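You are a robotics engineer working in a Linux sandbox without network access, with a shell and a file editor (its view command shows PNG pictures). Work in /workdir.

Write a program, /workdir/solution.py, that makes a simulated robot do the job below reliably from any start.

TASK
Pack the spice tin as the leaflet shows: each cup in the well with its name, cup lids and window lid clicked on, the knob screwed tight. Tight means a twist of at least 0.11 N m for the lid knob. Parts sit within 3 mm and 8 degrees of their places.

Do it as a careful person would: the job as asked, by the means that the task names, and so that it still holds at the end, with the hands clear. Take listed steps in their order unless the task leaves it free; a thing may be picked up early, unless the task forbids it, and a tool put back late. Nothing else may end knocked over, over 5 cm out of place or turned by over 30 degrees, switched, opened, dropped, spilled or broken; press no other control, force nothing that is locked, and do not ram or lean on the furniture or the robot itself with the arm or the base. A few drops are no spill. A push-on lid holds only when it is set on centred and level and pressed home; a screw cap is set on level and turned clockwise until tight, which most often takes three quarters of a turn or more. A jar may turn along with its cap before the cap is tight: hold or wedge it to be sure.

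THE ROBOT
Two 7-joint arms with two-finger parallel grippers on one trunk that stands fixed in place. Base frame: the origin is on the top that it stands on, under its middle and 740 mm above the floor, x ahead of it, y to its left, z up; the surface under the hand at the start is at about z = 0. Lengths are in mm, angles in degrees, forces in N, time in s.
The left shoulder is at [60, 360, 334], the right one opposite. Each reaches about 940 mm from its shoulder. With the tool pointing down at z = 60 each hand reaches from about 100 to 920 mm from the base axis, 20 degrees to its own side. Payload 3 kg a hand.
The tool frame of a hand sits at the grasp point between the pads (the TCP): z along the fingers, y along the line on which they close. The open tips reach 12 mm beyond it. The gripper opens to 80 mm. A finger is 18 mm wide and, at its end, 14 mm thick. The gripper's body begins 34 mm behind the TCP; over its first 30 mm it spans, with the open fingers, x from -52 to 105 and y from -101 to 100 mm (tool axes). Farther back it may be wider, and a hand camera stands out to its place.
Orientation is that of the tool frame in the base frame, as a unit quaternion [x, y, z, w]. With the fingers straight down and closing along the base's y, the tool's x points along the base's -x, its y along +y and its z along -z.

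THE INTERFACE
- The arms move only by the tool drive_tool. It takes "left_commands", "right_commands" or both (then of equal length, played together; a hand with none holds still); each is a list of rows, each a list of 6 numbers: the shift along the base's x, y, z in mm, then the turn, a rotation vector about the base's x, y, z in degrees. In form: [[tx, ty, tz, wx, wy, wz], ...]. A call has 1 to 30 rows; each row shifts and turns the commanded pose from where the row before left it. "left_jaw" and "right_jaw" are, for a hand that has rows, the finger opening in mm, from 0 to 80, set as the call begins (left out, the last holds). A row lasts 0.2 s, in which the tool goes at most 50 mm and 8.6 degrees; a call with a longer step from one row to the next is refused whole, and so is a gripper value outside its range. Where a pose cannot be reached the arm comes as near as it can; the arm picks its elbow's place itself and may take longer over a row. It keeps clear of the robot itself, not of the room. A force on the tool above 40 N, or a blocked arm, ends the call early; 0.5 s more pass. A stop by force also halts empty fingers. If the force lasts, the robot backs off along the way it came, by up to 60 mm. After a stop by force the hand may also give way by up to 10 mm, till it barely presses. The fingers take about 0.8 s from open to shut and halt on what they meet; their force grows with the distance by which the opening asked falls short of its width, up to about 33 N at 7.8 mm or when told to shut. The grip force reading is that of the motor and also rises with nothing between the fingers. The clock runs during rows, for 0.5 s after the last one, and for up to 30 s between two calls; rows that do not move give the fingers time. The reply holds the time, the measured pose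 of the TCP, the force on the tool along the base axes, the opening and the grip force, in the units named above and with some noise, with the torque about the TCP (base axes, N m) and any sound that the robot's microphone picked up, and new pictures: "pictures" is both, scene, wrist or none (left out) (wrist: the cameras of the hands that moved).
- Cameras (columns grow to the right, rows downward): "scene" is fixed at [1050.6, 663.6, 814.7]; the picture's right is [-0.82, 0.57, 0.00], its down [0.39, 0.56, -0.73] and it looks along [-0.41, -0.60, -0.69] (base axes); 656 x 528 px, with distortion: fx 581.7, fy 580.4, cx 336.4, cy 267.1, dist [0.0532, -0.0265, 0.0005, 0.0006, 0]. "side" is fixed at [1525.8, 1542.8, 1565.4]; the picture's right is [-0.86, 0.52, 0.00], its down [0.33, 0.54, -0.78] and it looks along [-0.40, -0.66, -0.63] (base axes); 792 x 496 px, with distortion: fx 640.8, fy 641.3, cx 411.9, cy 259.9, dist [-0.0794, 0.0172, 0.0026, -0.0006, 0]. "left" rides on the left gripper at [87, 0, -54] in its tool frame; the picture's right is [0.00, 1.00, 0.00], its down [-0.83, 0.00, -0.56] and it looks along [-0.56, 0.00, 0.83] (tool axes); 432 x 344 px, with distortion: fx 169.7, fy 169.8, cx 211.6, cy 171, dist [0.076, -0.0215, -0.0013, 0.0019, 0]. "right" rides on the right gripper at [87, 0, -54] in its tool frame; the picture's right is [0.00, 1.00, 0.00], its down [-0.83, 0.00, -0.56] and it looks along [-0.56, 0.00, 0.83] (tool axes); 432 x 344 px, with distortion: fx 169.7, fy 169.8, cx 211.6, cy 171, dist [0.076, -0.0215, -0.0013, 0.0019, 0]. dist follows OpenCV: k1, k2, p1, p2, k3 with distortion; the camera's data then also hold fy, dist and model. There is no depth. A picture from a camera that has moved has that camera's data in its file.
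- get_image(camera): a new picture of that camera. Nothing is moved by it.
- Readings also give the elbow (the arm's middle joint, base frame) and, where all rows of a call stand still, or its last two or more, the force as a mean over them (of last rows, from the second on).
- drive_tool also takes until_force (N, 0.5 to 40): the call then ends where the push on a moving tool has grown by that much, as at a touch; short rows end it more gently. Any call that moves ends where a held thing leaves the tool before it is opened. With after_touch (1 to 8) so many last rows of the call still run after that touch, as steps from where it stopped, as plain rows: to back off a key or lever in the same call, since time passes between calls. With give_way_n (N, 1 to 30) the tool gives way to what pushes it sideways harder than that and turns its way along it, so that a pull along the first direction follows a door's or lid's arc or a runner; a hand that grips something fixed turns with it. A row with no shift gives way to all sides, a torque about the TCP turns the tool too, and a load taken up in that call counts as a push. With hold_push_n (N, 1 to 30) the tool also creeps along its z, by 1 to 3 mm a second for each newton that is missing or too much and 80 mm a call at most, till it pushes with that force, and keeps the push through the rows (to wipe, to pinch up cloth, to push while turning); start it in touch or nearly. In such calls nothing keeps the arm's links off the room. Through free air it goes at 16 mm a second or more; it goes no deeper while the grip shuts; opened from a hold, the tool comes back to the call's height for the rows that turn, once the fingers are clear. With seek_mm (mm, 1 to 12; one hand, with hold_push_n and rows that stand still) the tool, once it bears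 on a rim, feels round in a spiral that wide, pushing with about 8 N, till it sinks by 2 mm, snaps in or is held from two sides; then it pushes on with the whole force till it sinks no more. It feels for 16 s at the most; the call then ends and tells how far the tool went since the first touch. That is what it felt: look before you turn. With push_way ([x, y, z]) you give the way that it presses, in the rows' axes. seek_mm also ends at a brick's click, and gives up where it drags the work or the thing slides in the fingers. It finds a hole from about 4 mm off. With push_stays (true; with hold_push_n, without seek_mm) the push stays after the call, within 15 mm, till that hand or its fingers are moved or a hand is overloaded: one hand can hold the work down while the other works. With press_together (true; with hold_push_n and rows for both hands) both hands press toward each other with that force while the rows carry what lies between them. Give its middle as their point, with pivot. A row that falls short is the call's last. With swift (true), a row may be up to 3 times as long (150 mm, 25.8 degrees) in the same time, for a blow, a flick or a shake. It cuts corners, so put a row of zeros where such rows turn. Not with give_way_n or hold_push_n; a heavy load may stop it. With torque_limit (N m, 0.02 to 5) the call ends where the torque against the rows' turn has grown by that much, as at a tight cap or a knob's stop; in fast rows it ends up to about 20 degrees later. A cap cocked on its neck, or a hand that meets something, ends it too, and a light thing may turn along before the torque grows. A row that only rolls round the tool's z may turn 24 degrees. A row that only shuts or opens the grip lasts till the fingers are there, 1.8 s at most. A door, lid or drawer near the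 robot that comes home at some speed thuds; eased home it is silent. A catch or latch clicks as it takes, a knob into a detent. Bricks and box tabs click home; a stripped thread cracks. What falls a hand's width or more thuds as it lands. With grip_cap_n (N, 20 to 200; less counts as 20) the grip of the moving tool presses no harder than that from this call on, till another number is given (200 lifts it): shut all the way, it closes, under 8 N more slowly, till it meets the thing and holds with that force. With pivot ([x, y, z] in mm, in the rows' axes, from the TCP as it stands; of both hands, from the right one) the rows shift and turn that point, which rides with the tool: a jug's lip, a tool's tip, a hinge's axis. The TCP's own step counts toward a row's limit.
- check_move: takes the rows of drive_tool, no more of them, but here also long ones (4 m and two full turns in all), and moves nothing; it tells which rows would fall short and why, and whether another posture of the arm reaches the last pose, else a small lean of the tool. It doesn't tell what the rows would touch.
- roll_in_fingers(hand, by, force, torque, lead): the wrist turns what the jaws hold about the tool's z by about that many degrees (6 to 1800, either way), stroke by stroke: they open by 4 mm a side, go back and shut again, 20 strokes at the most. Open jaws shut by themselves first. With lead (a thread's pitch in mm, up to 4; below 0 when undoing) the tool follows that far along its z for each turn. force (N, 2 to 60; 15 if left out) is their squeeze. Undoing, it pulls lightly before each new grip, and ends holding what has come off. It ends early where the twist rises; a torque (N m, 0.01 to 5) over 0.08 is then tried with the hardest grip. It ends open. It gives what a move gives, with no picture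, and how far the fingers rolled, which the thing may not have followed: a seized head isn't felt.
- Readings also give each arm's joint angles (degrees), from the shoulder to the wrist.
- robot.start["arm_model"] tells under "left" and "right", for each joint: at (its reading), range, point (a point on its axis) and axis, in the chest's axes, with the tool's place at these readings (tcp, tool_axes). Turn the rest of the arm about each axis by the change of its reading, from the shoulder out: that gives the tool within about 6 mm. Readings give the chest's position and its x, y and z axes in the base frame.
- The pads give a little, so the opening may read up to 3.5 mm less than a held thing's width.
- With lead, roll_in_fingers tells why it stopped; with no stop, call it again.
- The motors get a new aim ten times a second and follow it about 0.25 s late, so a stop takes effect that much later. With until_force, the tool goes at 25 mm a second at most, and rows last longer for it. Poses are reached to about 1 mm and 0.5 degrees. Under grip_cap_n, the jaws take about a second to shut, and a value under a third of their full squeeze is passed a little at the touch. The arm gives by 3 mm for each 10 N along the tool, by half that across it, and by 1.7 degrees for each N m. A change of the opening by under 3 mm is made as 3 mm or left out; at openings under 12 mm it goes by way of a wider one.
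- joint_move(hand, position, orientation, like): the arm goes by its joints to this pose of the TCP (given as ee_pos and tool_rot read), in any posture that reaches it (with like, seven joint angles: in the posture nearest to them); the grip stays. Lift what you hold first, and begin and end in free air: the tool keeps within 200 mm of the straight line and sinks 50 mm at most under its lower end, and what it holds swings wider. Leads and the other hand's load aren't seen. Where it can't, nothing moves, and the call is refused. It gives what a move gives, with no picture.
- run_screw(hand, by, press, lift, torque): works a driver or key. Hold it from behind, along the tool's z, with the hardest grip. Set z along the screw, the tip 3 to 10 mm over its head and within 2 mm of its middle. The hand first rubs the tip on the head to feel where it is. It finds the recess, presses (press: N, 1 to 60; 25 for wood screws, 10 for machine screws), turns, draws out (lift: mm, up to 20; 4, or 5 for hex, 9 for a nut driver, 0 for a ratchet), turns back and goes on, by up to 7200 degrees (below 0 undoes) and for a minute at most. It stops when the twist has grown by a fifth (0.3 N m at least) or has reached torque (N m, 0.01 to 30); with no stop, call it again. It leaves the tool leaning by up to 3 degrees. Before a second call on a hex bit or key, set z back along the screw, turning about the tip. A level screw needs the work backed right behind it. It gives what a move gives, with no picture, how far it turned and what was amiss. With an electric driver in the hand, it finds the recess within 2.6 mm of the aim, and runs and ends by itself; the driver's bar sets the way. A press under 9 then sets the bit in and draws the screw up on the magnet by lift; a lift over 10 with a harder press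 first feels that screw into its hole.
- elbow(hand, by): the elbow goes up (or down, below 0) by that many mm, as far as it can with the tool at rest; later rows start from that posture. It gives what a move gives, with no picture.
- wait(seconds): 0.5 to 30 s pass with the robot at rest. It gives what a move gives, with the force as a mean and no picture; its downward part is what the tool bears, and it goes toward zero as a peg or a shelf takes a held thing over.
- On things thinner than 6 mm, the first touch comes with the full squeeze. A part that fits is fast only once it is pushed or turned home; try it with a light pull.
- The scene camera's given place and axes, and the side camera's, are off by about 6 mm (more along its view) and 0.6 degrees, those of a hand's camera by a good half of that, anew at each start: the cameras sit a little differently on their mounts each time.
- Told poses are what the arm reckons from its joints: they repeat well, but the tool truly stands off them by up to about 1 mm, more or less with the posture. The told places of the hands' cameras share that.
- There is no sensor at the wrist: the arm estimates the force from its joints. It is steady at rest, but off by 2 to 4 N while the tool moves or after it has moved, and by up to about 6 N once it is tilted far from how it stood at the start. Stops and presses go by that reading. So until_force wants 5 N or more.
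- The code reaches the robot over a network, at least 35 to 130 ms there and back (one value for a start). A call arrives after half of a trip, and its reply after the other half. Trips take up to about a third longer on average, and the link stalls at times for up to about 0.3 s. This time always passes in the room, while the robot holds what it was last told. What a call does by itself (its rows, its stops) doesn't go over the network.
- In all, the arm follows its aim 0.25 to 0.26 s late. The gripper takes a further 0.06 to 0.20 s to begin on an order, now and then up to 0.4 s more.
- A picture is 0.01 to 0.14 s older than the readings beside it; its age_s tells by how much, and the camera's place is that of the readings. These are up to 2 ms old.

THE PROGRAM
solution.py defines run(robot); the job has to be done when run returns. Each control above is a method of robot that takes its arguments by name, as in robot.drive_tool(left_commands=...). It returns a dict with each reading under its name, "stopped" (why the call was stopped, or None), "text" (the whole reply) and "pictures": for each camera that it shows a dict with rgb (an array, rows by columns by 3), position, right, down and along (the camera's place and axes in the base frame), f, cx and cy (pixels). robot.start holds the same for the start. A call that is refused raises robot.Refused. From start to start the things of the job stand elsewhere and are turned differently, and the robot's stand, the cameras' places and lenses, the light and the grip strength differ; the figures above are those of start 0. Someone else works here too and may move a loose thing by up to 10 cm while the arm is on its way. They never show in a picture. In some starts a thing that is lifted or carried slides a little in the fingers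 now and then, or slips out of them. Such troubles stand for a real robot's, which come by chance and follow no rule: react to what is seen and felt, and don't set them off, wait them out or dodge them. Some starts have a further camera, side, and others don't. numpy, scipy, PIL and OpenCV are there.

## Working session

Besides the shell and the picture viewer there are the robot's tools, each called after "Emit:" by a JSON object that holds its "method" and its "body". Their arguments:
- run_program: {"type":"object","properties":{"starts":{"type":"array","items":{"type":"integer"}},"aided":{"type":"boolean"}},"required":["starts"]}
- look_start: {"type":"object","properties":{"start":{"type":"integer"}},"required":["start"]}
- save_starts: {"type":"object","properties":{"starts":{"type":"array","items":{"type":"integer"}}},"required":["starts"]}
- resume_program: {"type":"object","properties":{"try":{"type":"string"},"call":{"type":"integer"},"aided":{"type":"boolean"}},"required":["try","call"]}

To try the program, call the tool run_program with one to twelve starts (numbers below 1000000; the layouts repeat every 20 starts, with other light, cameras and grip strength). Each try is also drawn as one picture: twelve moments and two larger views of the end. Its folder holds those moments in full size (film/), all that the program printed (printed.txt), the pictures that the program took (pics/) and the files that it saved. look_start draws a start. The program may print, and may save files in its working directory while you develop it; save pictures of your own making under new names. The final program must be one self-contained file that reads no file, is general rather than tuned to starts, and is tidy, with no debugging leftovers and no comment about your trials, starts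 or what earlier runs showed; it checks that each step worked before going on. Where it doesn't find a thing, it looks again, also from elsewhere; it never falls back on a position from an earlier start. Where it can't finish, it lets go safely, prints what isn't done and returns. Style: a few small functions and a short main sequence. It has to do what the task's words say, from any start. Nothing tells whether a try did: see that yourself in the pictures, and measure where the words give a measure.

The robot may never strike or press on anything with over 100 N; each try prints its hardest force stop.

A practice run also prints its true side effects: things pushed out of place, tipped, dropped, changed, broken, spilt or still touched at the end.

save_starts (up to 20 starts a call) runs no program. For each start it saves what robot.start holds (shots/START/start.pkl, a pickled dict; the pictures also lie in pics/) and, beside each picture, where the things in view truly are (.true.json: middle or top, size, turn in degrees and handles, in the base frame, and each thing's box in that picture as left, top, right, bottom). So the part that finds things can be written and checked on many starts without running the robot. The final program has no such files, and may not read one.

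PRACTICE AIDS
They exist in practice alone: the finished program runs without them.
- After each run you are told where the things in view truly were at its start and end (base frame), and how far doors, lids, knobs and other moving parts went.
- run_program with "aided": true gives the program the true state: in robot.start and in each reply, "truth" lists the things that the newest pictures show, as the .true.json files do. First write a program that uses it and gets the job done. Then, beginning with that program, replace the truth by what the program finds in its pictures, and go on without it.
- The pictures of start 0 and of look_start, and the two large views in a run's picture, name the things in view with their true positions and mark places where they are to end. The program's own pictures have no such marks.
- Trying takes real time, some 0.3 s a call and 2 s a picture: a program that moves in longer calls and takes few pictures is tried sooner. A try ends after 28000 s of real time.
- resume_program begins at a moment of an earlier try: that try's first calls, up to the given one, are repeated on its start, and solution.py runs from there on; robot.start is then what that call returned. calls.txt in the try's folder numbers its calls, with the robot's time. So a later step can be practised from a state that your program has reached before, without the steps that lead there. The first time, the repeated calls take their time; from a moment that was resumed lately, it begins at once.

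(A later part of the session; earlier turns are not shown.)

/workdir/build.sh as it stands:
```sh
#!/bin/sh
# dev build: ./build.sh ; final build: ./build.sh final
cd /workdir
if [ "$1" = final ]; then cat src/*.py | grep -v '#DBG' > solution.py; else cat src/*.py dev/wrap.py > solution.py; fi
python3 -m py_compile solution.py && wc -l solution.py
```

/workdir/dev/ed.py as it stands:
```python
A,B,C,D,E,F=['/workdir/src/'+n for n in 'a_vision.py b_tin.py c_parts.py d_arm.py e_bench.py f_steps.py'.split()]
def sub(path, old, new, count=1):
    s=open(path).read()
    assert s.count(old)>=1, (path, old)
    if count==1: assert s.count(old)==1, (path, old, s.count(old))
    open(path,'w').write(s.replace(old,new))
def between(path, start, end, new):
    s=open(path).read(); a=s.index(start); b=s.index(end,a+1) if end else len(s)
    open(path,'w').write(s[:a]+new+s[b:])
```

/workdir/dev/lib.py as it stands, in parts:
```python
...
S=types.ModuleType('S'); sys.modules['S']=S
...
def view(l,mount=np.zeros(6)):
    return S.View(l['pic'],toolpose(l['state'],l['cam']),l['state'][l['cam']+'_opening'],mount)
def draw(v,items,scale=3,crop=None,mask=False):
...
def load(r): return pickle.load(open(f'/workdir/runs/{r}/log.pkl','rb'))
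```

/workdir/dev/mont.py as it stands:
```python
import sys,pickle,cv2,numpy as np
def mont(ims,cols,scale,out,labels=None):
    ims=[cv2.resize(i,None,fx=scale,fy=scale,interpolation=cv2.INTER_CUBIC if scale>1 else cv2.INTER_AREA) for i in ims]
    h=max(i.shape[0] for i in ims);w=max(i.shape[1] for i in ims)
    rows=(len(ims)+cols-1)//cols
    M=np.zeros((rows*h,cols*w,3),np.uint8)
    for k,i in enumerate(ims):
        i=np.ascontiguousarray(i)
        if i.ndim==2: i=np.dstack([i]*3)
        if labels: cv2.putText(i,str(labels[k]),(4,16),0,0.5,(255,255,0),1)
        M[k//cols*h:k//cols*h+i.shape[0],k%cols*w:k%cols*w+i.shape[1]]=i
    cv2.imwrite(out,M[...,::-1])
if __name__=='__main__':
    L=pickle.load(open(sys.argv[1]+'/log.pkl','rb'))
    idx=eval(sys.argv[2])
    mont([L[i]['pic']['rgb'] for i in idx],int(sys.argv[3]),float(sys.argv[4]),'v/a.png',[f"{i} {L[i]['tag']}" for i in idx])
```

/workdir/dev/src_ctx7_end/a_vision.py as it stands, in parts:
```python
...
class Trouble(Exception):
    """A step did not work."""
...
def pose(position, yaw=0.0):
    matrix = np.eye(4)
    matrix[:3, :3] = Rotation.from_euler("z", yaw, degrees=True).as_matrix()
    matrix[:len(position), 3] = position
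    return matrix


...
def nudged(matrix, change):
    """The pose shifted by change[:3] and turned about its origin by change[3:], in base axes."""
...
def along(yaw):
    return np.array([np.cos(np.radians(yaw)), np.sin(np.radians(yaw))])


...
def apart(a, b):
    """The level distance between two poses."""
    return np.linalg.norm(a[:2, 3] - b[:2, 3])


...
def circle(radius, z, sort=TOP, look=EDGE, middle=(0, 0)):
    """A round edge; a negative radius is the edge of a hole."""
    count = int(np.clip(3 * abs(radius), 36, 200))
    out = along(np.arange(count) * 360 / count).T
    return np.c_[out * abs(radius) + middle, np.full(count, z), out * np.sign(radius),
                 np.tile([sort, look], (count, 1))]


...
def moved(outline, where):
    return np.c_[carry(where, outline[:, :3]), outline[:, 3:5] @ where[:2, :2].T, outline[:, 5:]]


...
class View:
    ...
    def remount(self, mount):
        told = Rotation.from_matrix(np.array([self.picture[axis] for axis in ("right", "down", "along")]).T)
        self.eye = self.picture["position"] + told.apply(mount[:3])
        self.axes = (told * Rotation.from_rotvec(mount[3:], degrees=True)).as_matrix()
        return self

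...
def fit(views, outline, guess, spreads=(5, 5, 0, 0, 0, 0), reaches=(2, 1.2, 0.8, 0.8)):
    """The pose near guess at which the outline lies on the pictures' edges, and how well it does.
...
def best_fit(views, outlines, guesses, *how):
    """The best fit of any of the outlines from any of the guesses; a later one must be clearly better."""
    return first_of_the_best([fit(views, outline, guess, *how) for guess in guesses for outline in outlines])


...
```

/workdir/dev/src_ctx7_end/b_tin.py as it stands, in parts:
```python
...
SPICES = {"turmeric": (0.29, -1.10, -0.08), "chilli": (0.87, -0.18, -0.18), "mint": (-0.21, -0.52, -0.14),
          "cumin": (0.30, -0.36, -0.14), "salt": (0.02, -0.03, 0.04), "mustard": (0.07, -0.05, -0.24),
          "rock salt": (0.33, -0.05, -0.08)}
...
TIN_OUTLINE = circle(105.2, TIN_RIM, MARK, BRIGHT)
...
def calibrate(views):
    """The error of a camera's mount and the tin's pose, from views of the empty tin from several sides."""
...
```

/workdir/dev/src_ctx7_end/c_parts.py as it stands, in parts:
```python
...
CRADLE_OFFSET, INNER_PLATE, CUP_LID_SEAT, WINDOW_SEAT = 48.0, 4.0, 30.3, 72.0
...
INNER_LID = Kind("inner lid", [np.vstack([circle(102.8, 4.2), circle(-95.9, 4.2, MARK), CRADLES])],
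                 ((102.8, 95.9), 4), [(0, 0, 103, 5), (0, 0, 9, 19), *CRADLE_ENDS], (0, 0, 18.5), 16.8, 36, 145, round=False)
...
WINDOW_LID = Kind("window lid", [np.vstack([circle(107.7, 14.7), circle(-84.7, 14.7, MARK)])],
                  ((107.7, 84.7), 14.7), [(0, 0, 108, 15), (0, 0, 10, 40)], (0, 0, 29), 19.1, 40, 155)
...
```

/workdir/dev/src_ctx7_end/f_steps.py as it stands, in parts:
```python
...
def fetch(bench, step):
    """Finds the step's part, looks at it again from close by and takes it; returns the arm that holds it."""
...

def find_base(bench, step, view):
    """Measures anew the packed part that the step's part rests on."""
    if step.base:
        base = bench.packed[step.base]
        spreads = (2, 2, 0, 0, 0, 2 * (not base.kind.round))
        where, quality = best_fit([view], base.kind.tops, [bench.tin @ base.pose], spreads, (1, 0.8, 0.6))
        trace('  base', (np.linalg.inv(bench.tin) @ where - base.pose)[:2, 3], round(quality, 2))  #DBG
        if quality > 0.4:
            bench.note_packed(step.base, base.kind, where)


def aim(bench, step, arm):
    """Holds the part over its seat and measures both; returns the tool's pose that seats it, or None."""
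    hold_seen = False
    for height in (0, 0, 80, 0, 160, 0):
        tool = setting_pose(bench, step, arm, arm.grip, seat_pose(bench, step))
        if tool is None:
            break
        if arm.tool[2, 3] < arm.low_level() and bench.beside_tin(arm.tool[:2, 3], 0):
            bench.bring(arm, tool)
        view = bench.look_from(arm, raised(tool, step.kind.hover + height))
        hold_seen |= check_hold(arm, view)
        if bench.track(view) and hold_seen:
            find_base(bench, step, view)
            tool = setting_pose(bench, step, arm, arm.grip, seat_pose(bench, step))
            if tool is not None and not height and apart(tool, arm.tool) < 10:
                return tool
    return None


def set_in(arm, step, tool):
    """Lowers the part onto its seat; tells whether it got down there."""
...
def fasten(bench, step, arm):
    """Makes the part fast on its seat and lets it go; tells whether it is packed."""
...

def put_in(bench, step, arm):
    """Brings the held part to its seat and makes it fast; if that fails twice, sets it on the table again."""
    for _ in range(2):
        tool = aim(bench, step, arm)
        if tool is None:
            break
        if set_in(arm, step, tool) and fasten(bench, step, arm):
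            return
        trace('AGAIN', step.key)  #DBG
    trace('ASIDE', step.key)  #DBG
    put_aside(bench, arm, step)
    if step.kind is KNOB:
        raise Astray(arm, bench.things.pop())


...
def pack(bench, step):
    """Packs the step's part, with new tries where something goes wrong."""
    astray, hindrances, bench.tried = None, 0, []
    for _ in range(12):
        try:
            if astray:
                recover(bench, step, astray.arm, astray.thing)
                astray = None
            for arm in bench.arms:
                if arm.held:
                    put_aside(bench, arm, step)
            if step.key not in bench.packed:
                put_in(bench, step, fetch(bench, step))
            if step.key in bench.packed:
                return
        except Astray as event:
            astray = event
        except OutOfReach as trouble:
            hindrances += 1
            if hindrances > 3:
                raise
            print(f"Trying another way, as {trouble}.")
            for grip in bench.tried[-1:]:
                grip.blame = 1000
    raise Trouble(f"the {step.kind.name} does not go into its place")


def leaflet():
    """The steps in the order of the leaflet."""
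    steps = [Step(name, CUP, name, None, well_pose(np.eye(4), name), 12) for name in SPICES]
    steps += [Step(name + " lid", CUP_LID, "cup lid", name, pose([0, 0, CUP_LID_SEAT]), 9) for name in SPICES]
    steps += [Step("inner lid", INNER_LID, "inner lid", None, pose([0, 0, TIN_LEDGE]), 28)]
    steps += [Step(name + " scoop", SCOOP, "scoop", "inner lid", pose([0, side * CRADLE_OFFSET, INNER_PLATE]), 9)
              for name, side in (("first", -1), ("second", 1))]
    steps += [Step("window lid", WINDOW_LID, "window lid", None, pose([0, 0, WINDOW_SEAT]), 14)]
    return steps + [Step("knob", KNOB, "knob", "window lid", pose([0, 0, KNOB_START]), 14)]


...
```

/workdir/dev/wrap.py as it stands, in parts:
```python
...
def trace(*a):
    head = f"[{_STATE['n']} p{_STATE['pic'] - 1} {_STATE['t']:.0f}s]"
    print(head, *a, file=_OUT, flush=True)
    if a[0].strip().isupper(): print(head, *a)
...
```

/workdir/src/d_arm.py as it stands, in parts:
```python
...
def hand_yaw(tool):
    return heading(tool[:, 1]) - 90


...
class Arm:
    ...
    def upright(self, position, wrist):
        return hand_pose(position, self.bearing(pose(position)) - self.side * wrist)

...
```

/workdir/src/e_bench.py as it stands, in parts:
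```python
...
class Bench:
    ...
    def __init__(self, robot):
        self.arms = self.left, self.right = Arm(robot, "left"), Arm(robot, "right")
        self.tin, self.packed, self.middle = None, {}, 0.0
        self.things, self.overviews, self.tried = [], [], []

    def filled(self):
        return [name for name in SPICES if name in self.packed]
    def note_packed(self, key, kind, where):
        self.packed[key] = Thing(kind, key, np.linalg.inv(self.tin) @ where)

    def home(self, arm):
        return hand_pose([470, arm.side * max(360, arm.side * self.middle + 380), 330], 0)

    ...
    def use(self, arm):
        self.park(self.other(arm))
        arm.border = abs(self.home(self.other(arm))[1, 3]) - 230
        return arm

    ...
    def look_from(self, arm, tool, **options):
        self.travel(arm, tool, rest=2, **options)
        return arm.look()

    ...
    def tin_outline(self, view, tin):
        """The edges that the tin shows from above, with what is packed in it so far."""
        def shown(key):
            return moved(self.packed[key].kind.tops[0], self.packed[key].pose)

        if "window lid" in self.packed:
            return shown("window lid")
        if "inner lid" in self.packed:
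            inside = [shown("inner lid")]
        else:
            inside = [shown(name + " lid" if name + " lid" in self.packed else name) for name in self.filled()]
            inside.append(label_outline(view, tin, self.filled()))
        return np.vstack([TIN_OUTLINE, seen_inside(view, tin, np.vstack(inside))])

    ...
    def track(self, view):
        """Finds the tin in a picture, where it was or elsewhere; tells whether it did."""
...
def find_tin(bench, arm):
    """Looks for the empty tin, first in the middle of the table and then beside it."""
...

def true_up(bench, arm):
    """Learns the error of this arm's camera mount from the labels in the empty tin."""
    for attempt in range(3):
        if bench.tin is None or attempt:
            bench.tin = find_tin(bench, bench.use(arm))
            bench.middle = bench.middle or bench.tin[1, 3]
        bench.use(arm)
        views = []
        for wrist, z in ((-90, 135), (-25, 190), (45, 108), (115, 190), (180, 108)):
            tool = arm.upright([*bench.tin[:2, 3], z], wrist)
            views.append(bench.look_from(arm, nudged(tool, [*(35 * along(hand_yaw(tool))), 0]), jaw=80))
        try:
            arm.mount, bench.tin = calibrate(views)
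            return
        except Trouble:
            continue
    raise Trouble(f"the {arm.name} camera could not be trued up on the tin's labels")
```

View /workdir/dev/m1.png

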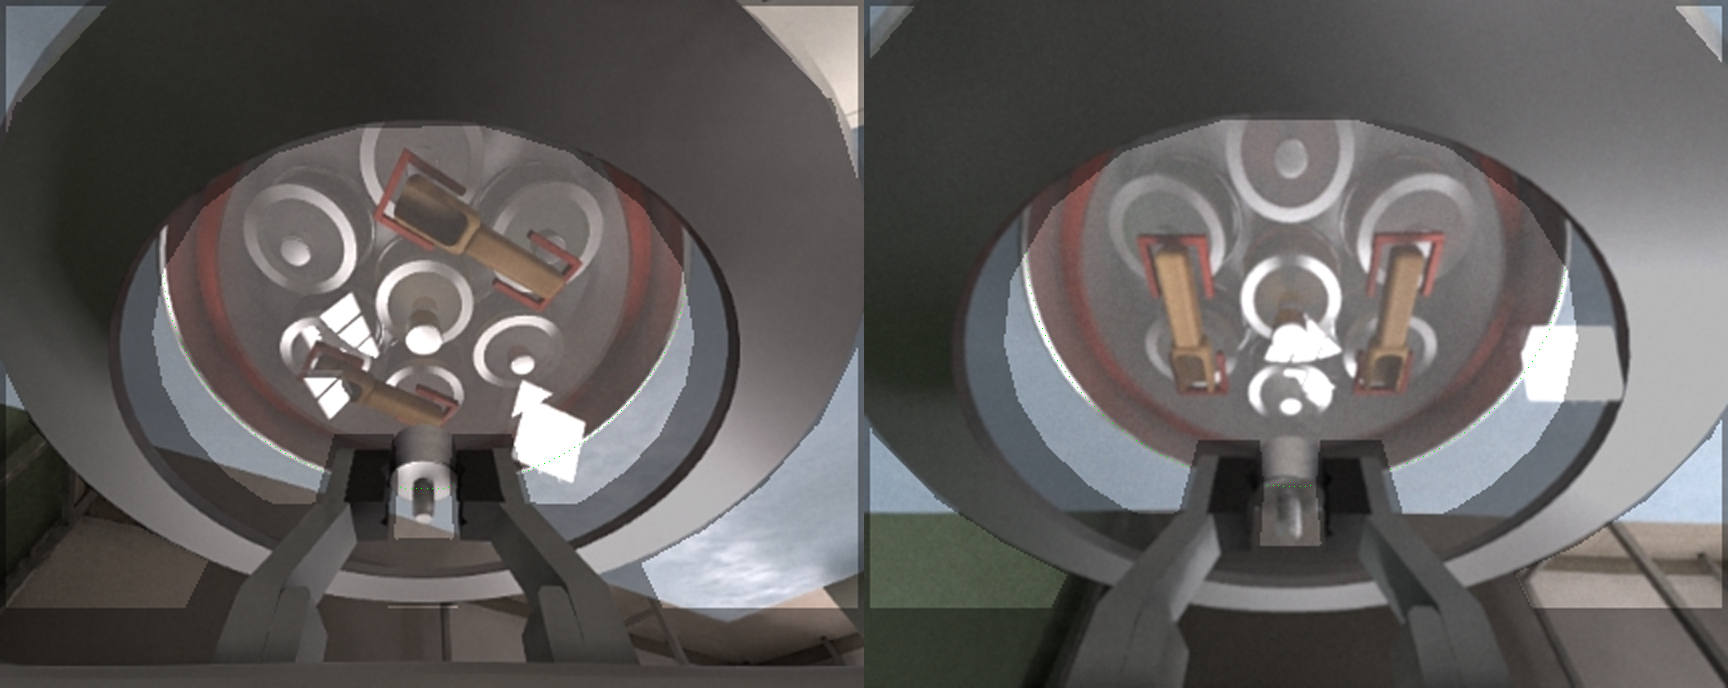

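```bash
cd /workdir && rm dev/late.pkl; cat > dev/t.py <<'E'
from lib import *
ims=[]; res={}
RIMS={'bright':S.TIN_OUTLINE,'outer':S.circle(107,82),'outer106.5':S.circle(106.5,81.7),'both':np.vstack([S.circle(106.7,81.8),S.circle(-104,82,S.MARK)]),'b105.5':S.circle(105.6,82,S.MARK,S.BRIGHT)}
for s in (76,63,59,65,70,66,60,72):
    L=load(f'049_start{s}')
    i=[k for k,l in enumerate(L) if l['packed'] and 'second scoop' in l['packed']][0]
    ls=L[i-2:i]; vs=[view(l,l['mount']) for l in ls]; l=ls[0]
    tr={t['name']:np.array(t['centre'][:2]) for t in l['truth']}
    lid,ql=S.best_fit(vs,S.INNER_LID.tops,[l['tin']@l['packed']['inner lid']],(2,2,0,0,0,2),(1,.8,.6))
    old=(l['tin']@l['packed']['inner lid']-l['tin'])[:2,3]; true=tr['inner lid']-tr['spice tin']
    print(s,l['cam'],'true rel',true,'old',old,'lid err',lid[:2,3]-tr['inner lid'],round(ql,2)); res.setdefault('old',[]).append(old-true)
    for n,o in RIMS.items():
        rim,q=S.best_fit(vs,[o],[l['tin']],(3,3,0,0,0,0),(1.5,1,0.8))
        rel=(lid-rim)[:2,3]; res.setdefault(n,[]).append(rel-true); print('    ',n,rel,round(q,2))
    if s in(59,72): ims.append(np.hstack([draw(v,[(S.TIN_OUTLINE,rim)],2) for v in vs]))
for n,r in res.items(): print(n,np.mean(r,0),np.sqrt(np.mean(np.square(r),0)))
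cv2.imwrite('dev/m1.png',np.vstack(ims)[...,::-1])
E
python3 dev/t.py
```

```text
76 left true rel [0. 0.] old [0.55 0.43] lid err [0.22 0.18] 0.87
     bright [ 0.9  -0.95] 0.41
     outer [0.69 0.53] 0.63
     outer106.5 [0.58 0.31] 0.61
     both [-0.11 -1.05] 0.62
     b105.5 [ 0.3  -0.19] 0.32
63 left true rel [0. 0.] old [ 0.6  -0.99] lid err [ 0.3  -0.17] 0.79
     bright [ 0.44 -1.67] 0.56
     outer [ 0.47 -0.91] 0.6
     outer106.5 [-0.28 -0.9 ] 0.58
     both [ 0.27 -1.17] 0.6
     b105.5 [ 0.44 -1.34] 0.54
59 left true rel [ 0. -2.] old [ 1.04 -0.29] lid err [ 0.06 -1.33] 0.6
     bright [ 1.6  -2.14] 0.5
     outer [0.52 0.28] 0.5
     outer106.5 [ 0.72 -0.32] 0.72
     both [ 0.66 -0.11] 0.47
     b105.5 [ 1.41 -2.11] 0.57
65 left true rel [2. 0.] old [1.09 0.18] lid err [0.83 1.72] 0.62
     bright [ 2.63 -0.43] 0.37
     outer [ 1.11 -0.22] 0.63
     outer106.5 [0.9  1.14] 0.66
     both [ 1.88 -0.73] 0.55
     b105.5 [ 1.43 -0.54] 0.39
70 left true rel [0. 0.] old [0.52 0.04] lid err [0.12 0.06] 0.78
     bright [ 0.59 -0.78] 0.41
     outer [ 0.1 -0. ] 0.57
     outer106.5 [0.78 0.06] 0.66
     both [ 0.09 -1.1 ] 0.63
     b105.5 [ 0.64 -0.23] 0.38
66 right true rel [1. 1.] old [0.49 0.8 ] lid err [0.98 0.09] 0.71
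     bright [1.6  0.26] 0.69
     outer [ 1.13 -0.03] 0.7
     outer106.5 [1.48 0.62] 0.58
     both [1.64 0.45] 0.63
     b105.5 [ 1.24 -0.04] 0.72
60 left true rel [1. 0.] old [-0.77  0.06] lid err [-0.29 -0.77] 0.72
     bright [ 0.52 -0.78] 0.54
     outer [0.57 0.3 ] 0.62
     outer106.5 [-0.39  1.47] 0.65
     both [-1.39  0.91] 0.47
     b105.5 [ 0.36 -0.34] 0.41
72 right true rel [ 2. -1.] old [-0.26 -0.32] lid err [ 0.11 -0.28] 0.78
     bright [ 0.76 -0.88] 0.88
     outer [ 0.24 -2.07] 0.77
     outer106.5 [-0.81 -1.92] 0.64
     both [ 1.21 -0.57] 0.66
     b105.5 [ 0.62 -1.32] 0.86
old [-0.34  0.24] [1.19 0.76]
bright [ 0.38 -0.67] [0.9  0.84]
outer [-0.15 -0.02] [0.8  1.04]
outer106.5 [-0.38  0.31] [1.27 1.01]
both [-0.22 -0.17] [0.95 1.06]
b105.5 [ 0.06 -0.51] [0.82 0.66]
```

View /workdir/dev/m1.png

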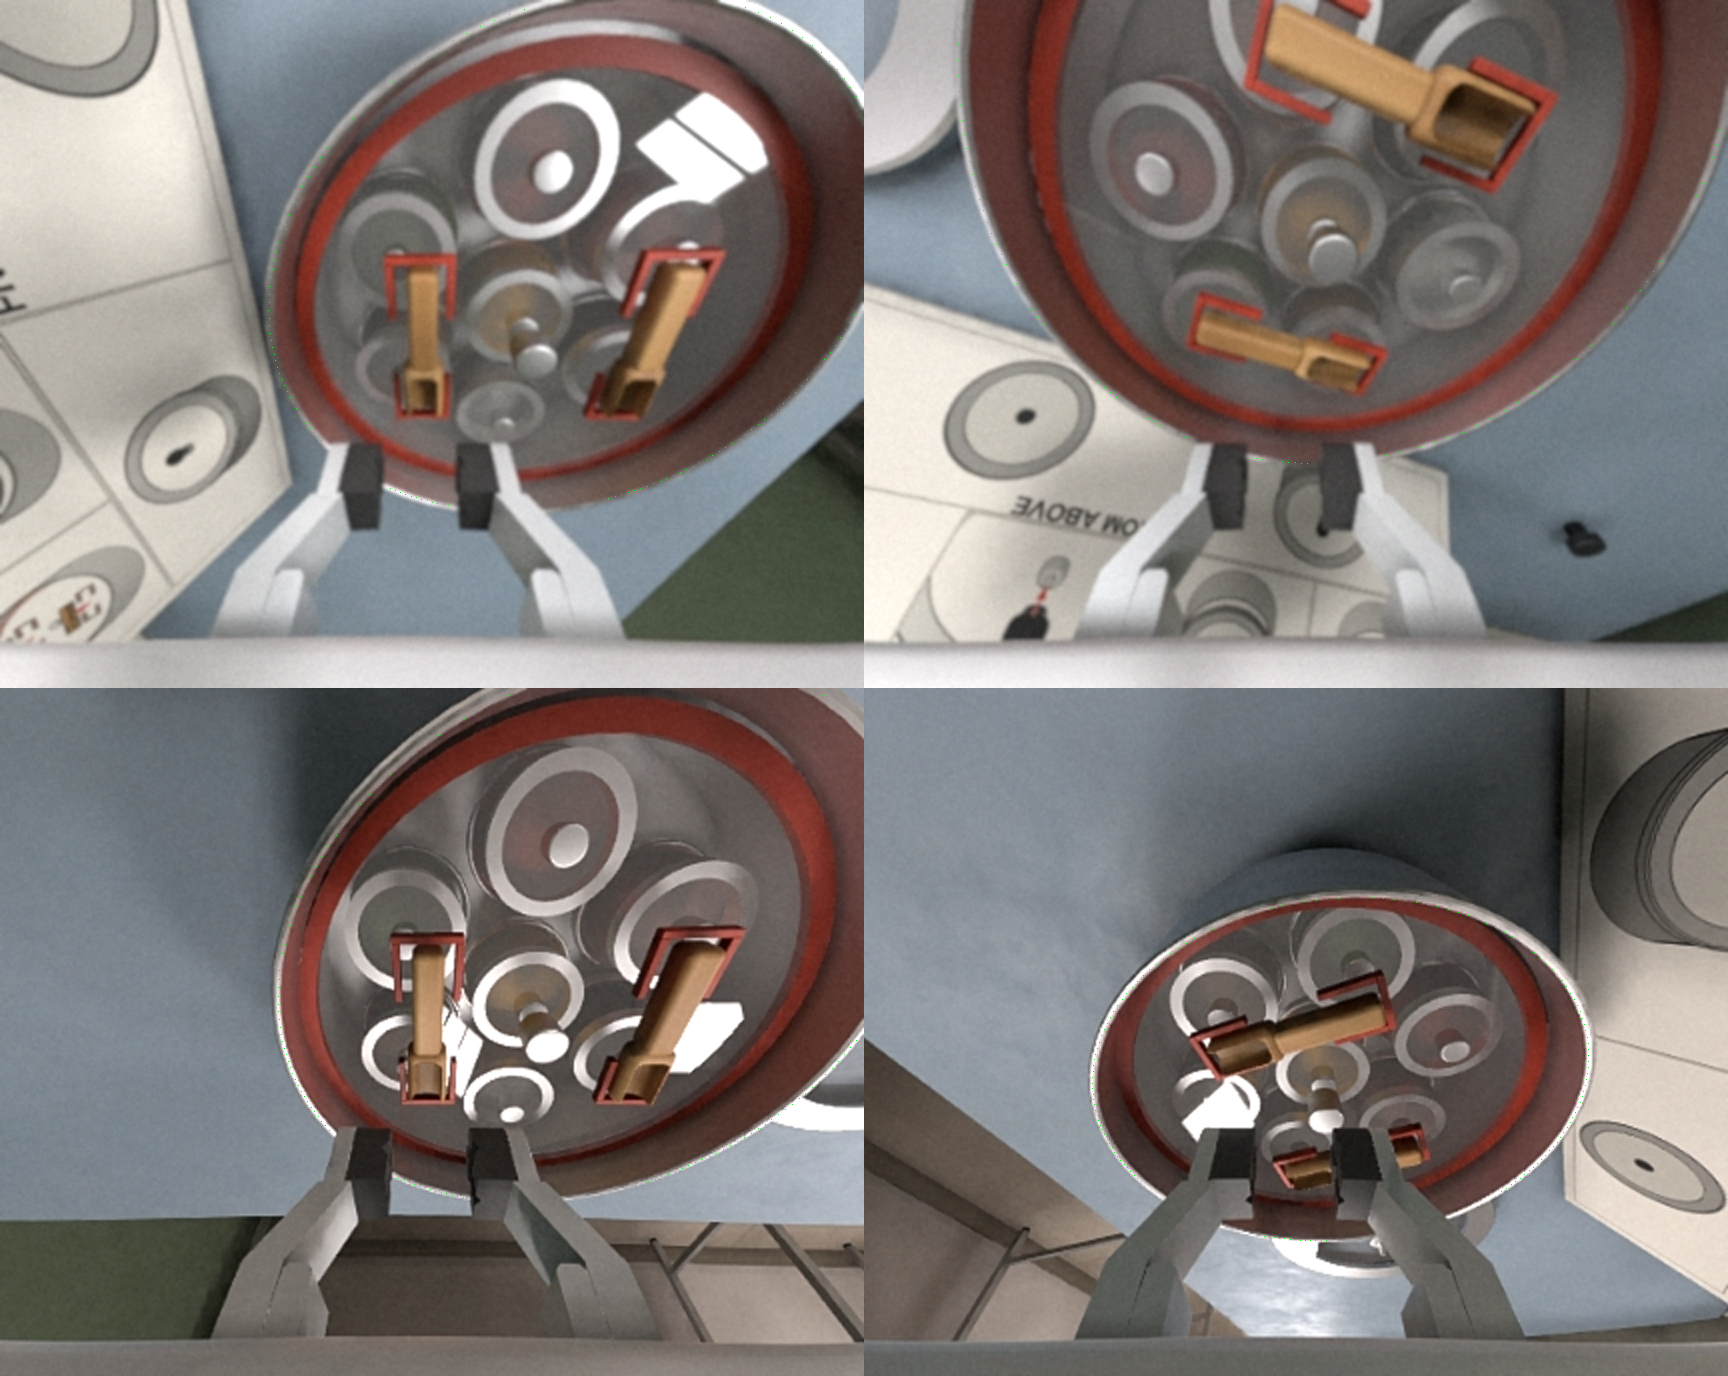

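```bash
cd /workdir && cat > dev/t.py <<'E'
from lib import *
import os
if not os.path.exists('/tmp/cal.pkl'):
    D=[]
    for r in [f'049_start{s}' for s in (76,63,59,65,70,66,60,72)]+'019_start32 022_start36 022_start39 025_start45 040_start46 044_start54 044_start55'.split():
        L=load(r)
        for cam in('left','right'):
            k=[i for i,l in enumerate(L) if l['cam']==cam and np.any(l['mount'])][0]
            D.append((r,L[k-5:k],L[k]['mount'],L[k]['tin']))
    pickle.dump(D,open('/tmp/cal.pkl','wb'))
D=pickle.load(open('/tmp/cal.pkl','rb'))
c=S.circle
RIMS={f'b{r}':c(r,z,S.MARK,S.BRIGHT) for r,z in((105.2,82),(105.6,82),(106,82))}
RIMS.update({f'o{r},{z}':c(r,z) for r,z in((107,82),(106.8,81.5),(107,81),(106.5,82))})
RIMS.update({f'm{r},{z}':c(r,z,S.MARK) for r,z in((107,82),(106.8,81.5))})
RIMS['bo']=np.vstack([RIMS['b105.6'],RIMS['o106.8,81.5']]); RIMS['bo2']=np.vstack([RIMS['b105.6'],RIMS['o107,82']]); RIMS['bo3']=np.vstack([RIMS['b105.2'],RIMS['o107,81']])
res={}
for r,ls,mount,tin in D:
    vs=[view(l,mount) for l in ls]
    for sel in((0,1,3),(0,)):
      for n,o in RIMS.items():
        g=S.nudged(tin,[1,-1,0])
        rim,q=S.fit([vs[i] for i in sel],o,g,(3,3,0,0,0,0),(1.5,1,0.8))
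        res.setdefault((sel,n),[]).append([*(rim-tin)[:2,3],q])
for n,r in res.items(): r=np.array(r); print(n,r.mean(0),'rms',np.sqrt(np.mean(np.square(r[:,:2]),0)),'max',np.hypot(r[:,0],r[:,1]).max().round(2),'minq',r[:,2].min().round(2))
E
python3 dev/t.py
```

```text
((0, 1, 3), 'b105.2') [0.36 0.94 0.76] rms [0.39 0.95] max 1.34 minq 0.67
((0, 1, 3), 'b105.6') [0.24 1.33 0.67] rms [0.3  1.35] max 1.78 minq 0.58
((0, 1, 3), 'b106') [0.15 1.3  0.55] rms [0.35 1.56] max 2.22 minq 0.39
((0, 1, 3), 'o107,82') [0.63 0.2  0.59] rms [0.78 0.59] max 1.84 minq 0.44
((0, 1, 3), 'o106.8,81.5') [ 1.01 -0.49  0.62] rms [1.1  0.98] max 1.93 minq 0.53
((0, 1, 3), 'o107,81') [ 1.01 -0.85  0.62] rms [1.17 1.15] max 2.24 minq 0.51
((0, 1, 3), 'o106.5,82') [ 0.93 -0.33  0.62] rms [1.02 0.87] max 1.76 minq 0.49
((0, 1, 3), 'm107,82') [0.63 0.2  0.59] rms [0.78 0.59] max 1.84 minq 0.44
((0, 1, 3), 'm106.8,81.5') [ 1.01 -0.49  0.62] rms [1.1  0.98] max 1.93 minq 0.53
((0, 1, 3), 'bo') [0.52 0.92 0.63] rms [0.61 0.97] max 1.49 minq 0.57
((0, 1, 3), 'bo2') [0.38 1.1  0.64] rms [0.45 1.14] max 1.73 minq 0.51
((0, 1, 3), 'bo3') [0.61 0.77 0.65] rms [0.67 0.78] max 1.25 minq 0.55
((0,), 'b105.2') [0.51 0.84 0.72] rms [0.7  0.95] max 1.86 minq 0.56
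((0,), 'b105.6') [0.21 0.79 0.62] rms [0.5  1.01] max 1.82 minq 0.4
((0,), 'b106') [0.01 0.3  0.52] rms [0.52 0.59] max 1.83 minq 0.32
((0,), 'o107,82') [0.79 0.07 0.62] rms [0.98 1.09] max 2.6 minq 0.5
((0,), 'o106.8,81.5') [ 0.83 -0.55  0.73] rms [1.11 1.3 ] max 2.97 minq 0.52
((0,), 'o107,81') [ 0.89 -0.9   0.67] rms [1.02 1.16] max 2.53 minq 0.5
((0,), 'o106.5,82') [1.08 0.1  0.73] rms [1.26 1.05] max 2.67 minq 0.55
((0,), 'm107,82') [0.79 0.07 0.62] rms [0.98 1.09] max 2.6 minq 0.5
((0,), 'm106.8,81.5') [ 0.83 -0.55  0.73] rms [1.11 1.3 ] max 2.97 minq 0.52
((0,), 'bo') [0.66 0.31 0.63] rms [0.9  0.71] max 2.44 minq 0.53
((0,), 'bo2') [0.31 0.65 0.6 ] rms [0.51 0.83] max 1.89 minq 0.45
((0,), 'bo3') [1.07 0.67 0.67] rms [1.16 0.95] max 2.43 minq 0.51
```

```bash
cd /workdir/dev && python3 - <<'E'
from ed import *
sub(E,'''        self.things, self.overviews, self.tried = [], [], []
''','''        self.things, self.overviews, self.tried = [], [], []
        self.rim = TIN_OUTLINE
''')
sub(E,'''    def home(self, arm):''','''    def remeasure(self, key, views, guess):
        """Notes where near a guess the pictures show a packed part."""
        kind = self.packed[key].kind
        where, quality = best_fit(views, kind.tops, [guess], (2, 2, 0, 0, 0, 2 * (not kind.round)), (1, 0.8, 0.6))
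        trace('  base', key, (np.linalg.inv(self.tin) @ where - self.packed[key].pose)[:2, 3], (where - self.tin)[:2, 3], round(quality, 2))  #DBG
        self.note_packed(key, kind, where if quality > 0.4 else guess)

    def home(self, arm):''')
sub(E,'return np.vstack([TIN_OUTLINE, seen_inside','return np.vstack([self.rim, seen_inside')
between(E,'def true_up(bench, arm):',None,'''def views_of_tin(bench, arm):
    """Pictures of the open tin from all round."""
    views = []
    for wrist, z in ((-90, 135), (-25, 190), (45, 108), (115, 190), (180, 108)):
        tool = arm.upright([*bench.tin[:2, 3], z], wrist)
        views.append(bench.look_from(bench.use(arm), nudged(tool, [*(35 * along(hand_yaw(tool))), 0]), jaw=80))
    return views


def true_up(bench, arm):
    """Learns from the labels in the empty tin the error of a camera's mount, and where the light glints on the rim."""
    for attempt in range(3):
        if bench.tin is None or attempt:
            bench.tin = find_tin(bench, bench.use(arm))
            bench.middle = bench.middle or bench.tin[1, 3]
        views = views_of_tin(bench, arm)
        try:
            arm.mount, bench.tin = calibrate(views)
        except Trouble:
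            continue
        glint, quality = fit([view.remount(arm.mount) for view in views], TIN_OUTLINE, bench.tin)
        trace('glint', (glint - bench.tin)[:2, 3], quality)  #DBG
        if quality > 0.5:
            bench.rim = moved(TIN_OUTLINE, np.linalg.inv(bench.tin) @ glint)
        return
    raise Trouble(f"the {arm.name} camera could not be trued up on the tin's labels")


def measure_play(bench):
    """Finds the tin by its rim alone, and how the uppermost lids, which have some play, lie in it."""
    views = views_of_tin(bench, min(bench.arms, key=lambda arm: apart(arm.tool, bench.tin)))
    if bench.track(views[1]):
        contents, (tin, quality) = bench.tin, fit(views, bench.rim, bench.tin)
        trace('  rim', tin[:2, 3], (tin - contents)[:2, 3], round(quality, 2))  #DBG
        if quality > 0.35:
            bench.tin = tin
            for key in ["inner lid"] if "inner lid" in bench.packed else [name + " lid" for name in SPICES]:
                bench.remeasure(key, views, contents @ bench.packed[key].pose)
''')
between(F,'def find_base(bench, step, view):','def aim(','')
sub(F,'''            find_base(bench, step, view)
''','''            if step.base:
                bench.remeasure(step.base, [view], bench.tin @ bench.packed[step.base].pose)
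''')
between(F,'def put_in(bench, step, arm):','''    trace('ASIDE',''','''def put_in(bench, step, arm):
    """Brings the held part to its seat, if need be a little to each side, and makes it fast; else sets it aside."""
    refusals = 0
    for shift in ((0, 0), (-1.3, 0), (0, 1.3), (0, -1.3), (1.3, 0)):
        tool = aim(bench, step, arm) if refusals < 2 else None
        if tool is None:
            break
        if set_in(arm, step, nudged(tool, [*shift, 0])):
            if fasten(bench, step, arm):
                return
            refusals += 1
        trace('AGAIN', step.key)  #DBG
''')
sub(F,'''            if step.key not in bench.packed:
                put_in(bench, step, fetch(bench, step))
''','''            if step.key not in bench.packed:
                if step.kind in (INNER_LID, WINDOW_LID):
                    measure_play(bench)
                put_in(bench, step, fetch(bench, step))
''')
E
cd /workdir && ./build.sh && grep -h "inspect.*scoop" runs/049*/trace.txt | cut -c1-100; grep -h "inspect" runs/049*/trace.txt | awk '{for(i=1;i<=NF;i++) if($i=="rise") print $(i+1)}' | sort -n | tail -12 | xargs; grep -B6 -A3 "FOUND" runs/049_start59/trace.txt | cut -c1-150
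```

```text
1826 solution.py
[555 p99 901s]   inspect first scoop [-0.6  1.3  0.3] rise 0.7 turn 1.5 0.81
[599 p106 967s]   inspect second scoop [1.3 1.5 2.5] rise 3.1 turn -0.3 0.7
[562 p98 882s]   inspect first scoop [-0.7 -1.   1.3] rise 1.8 turn 0.8 0.74
[591 p103 924s]   inspect second scoop [0.6 1.4 1.6] rise 2.6 turn -0.5 0.64
[535 p92 812s]   inspect first scoop [ 0.1  0.5 -0.8] rise 1.8 turn 0.0 0.7
[565 p97 855s]   inspect second scoop [0.5 0.4 0.9] rise 1.1 turn -0.4 0.71
[548 p95 885s]   inspect first scoop [ 1.2  1.  -0. ] rise 0.5 turn -0.1 0.76
[623 p105 1000s]   inspect second scoop [ 0.9  0.9 -0.1] rise 1.5 turn -1.0 0.82
[517 p92 793s]   inspect first scoop [-0.3  1.8  0.6] rise 1.3 turn 0.9 0.8
[543 p97 831s]   inspect second scoop [ 0.6  1.3 -0. ] rise 0.9 turn 0.2 0.71
[553 p90 830s]   inspect first scoop [ 0.4  0.4 -0.7] rise 1.3 turn 0.5 0.8
[608 p99 910s]   inspect second scoop [0.3 0.8 0. ] rise 1.9 turn -1.3 0.73
[535 p94 860s]   inspect first scoop [ 0.3 -1.1  0.7] rise 1.3 turn -1.2 0.7
[576 p101 930s]   inspect second scoop [-0.6  0.5 -0.3] rise 1.3 turn -0.9 0.69
[527 p88 793s]   inspect first scoop [ 0.5 -0.2  0.8] rise 1.2 turn 0.3 0.78
[552 p93 835s]   inspect second scoop [0.1 1.2 0.9] rise 1.6 turn 0.5 0.78
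2.6 2.6 2.6 2.7 2.8 2.8 2.9 3.1 3.1 3.1 3.2 3.6
[162 p41 274s]   track [505.7 -42.1] 96.2 0.8 first 0.8 0.0
[168 p41 282s]   entry [ 0.5  0.3 12.2]
[169 p41 284s]   set [453.  -80.7  44.7] gap -0.1 [453.4 -80.7  49.4] -0.4 
[175 p43 292s]   inspect cumin [ 0.  -0.5 -1.2] rise 3.6 turn 0.0 0.8
[182 p46 301s] FELL [('cumin cup', [453.0, -80.0, 22.0], 0, [4.0, 40.0])] tin [505.7 -42.1]
[182 p46 301s]   track [505.7 -42.1] 96.2 0.69 first 0.69 0.0
[182 p46 301s] FOUND [453.5 -79.9   5.2] tilt 3 0.84
[182 p46 301s]   inspect cumin [-0.   0.1  1.2] rise 2.3 turn -0.0 0.84
[185 p47 338s]  fetch salt right yaw 30 plain True [702.9 -93.2] [(array([703.8, -90.8]), 0.88)]
[188 p48 342s]   second [-0.5  0.1] 0.0 0.74
```

View /workdir/start0/pics/000_scene.png

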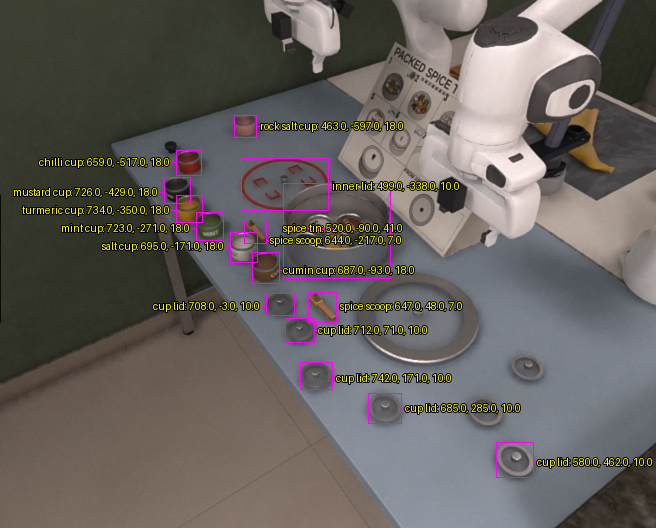

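```bash
cd /workdir/dev && python3 - <<'E'
from ed import *
sub(F,'pose([0, side * CRADLE_OFFSET, INNER_PLATE])','pose([-0.6, side * CRADLE_OFFSET, INNER_PLATE])')
E
cd /workdir && ./build.sh && rm -rf runs/049*/pics && df -h /workdir | tail -1
```

```text
1826 solution.py
/dev/vda        252G  2.8G   79G   4% /
```

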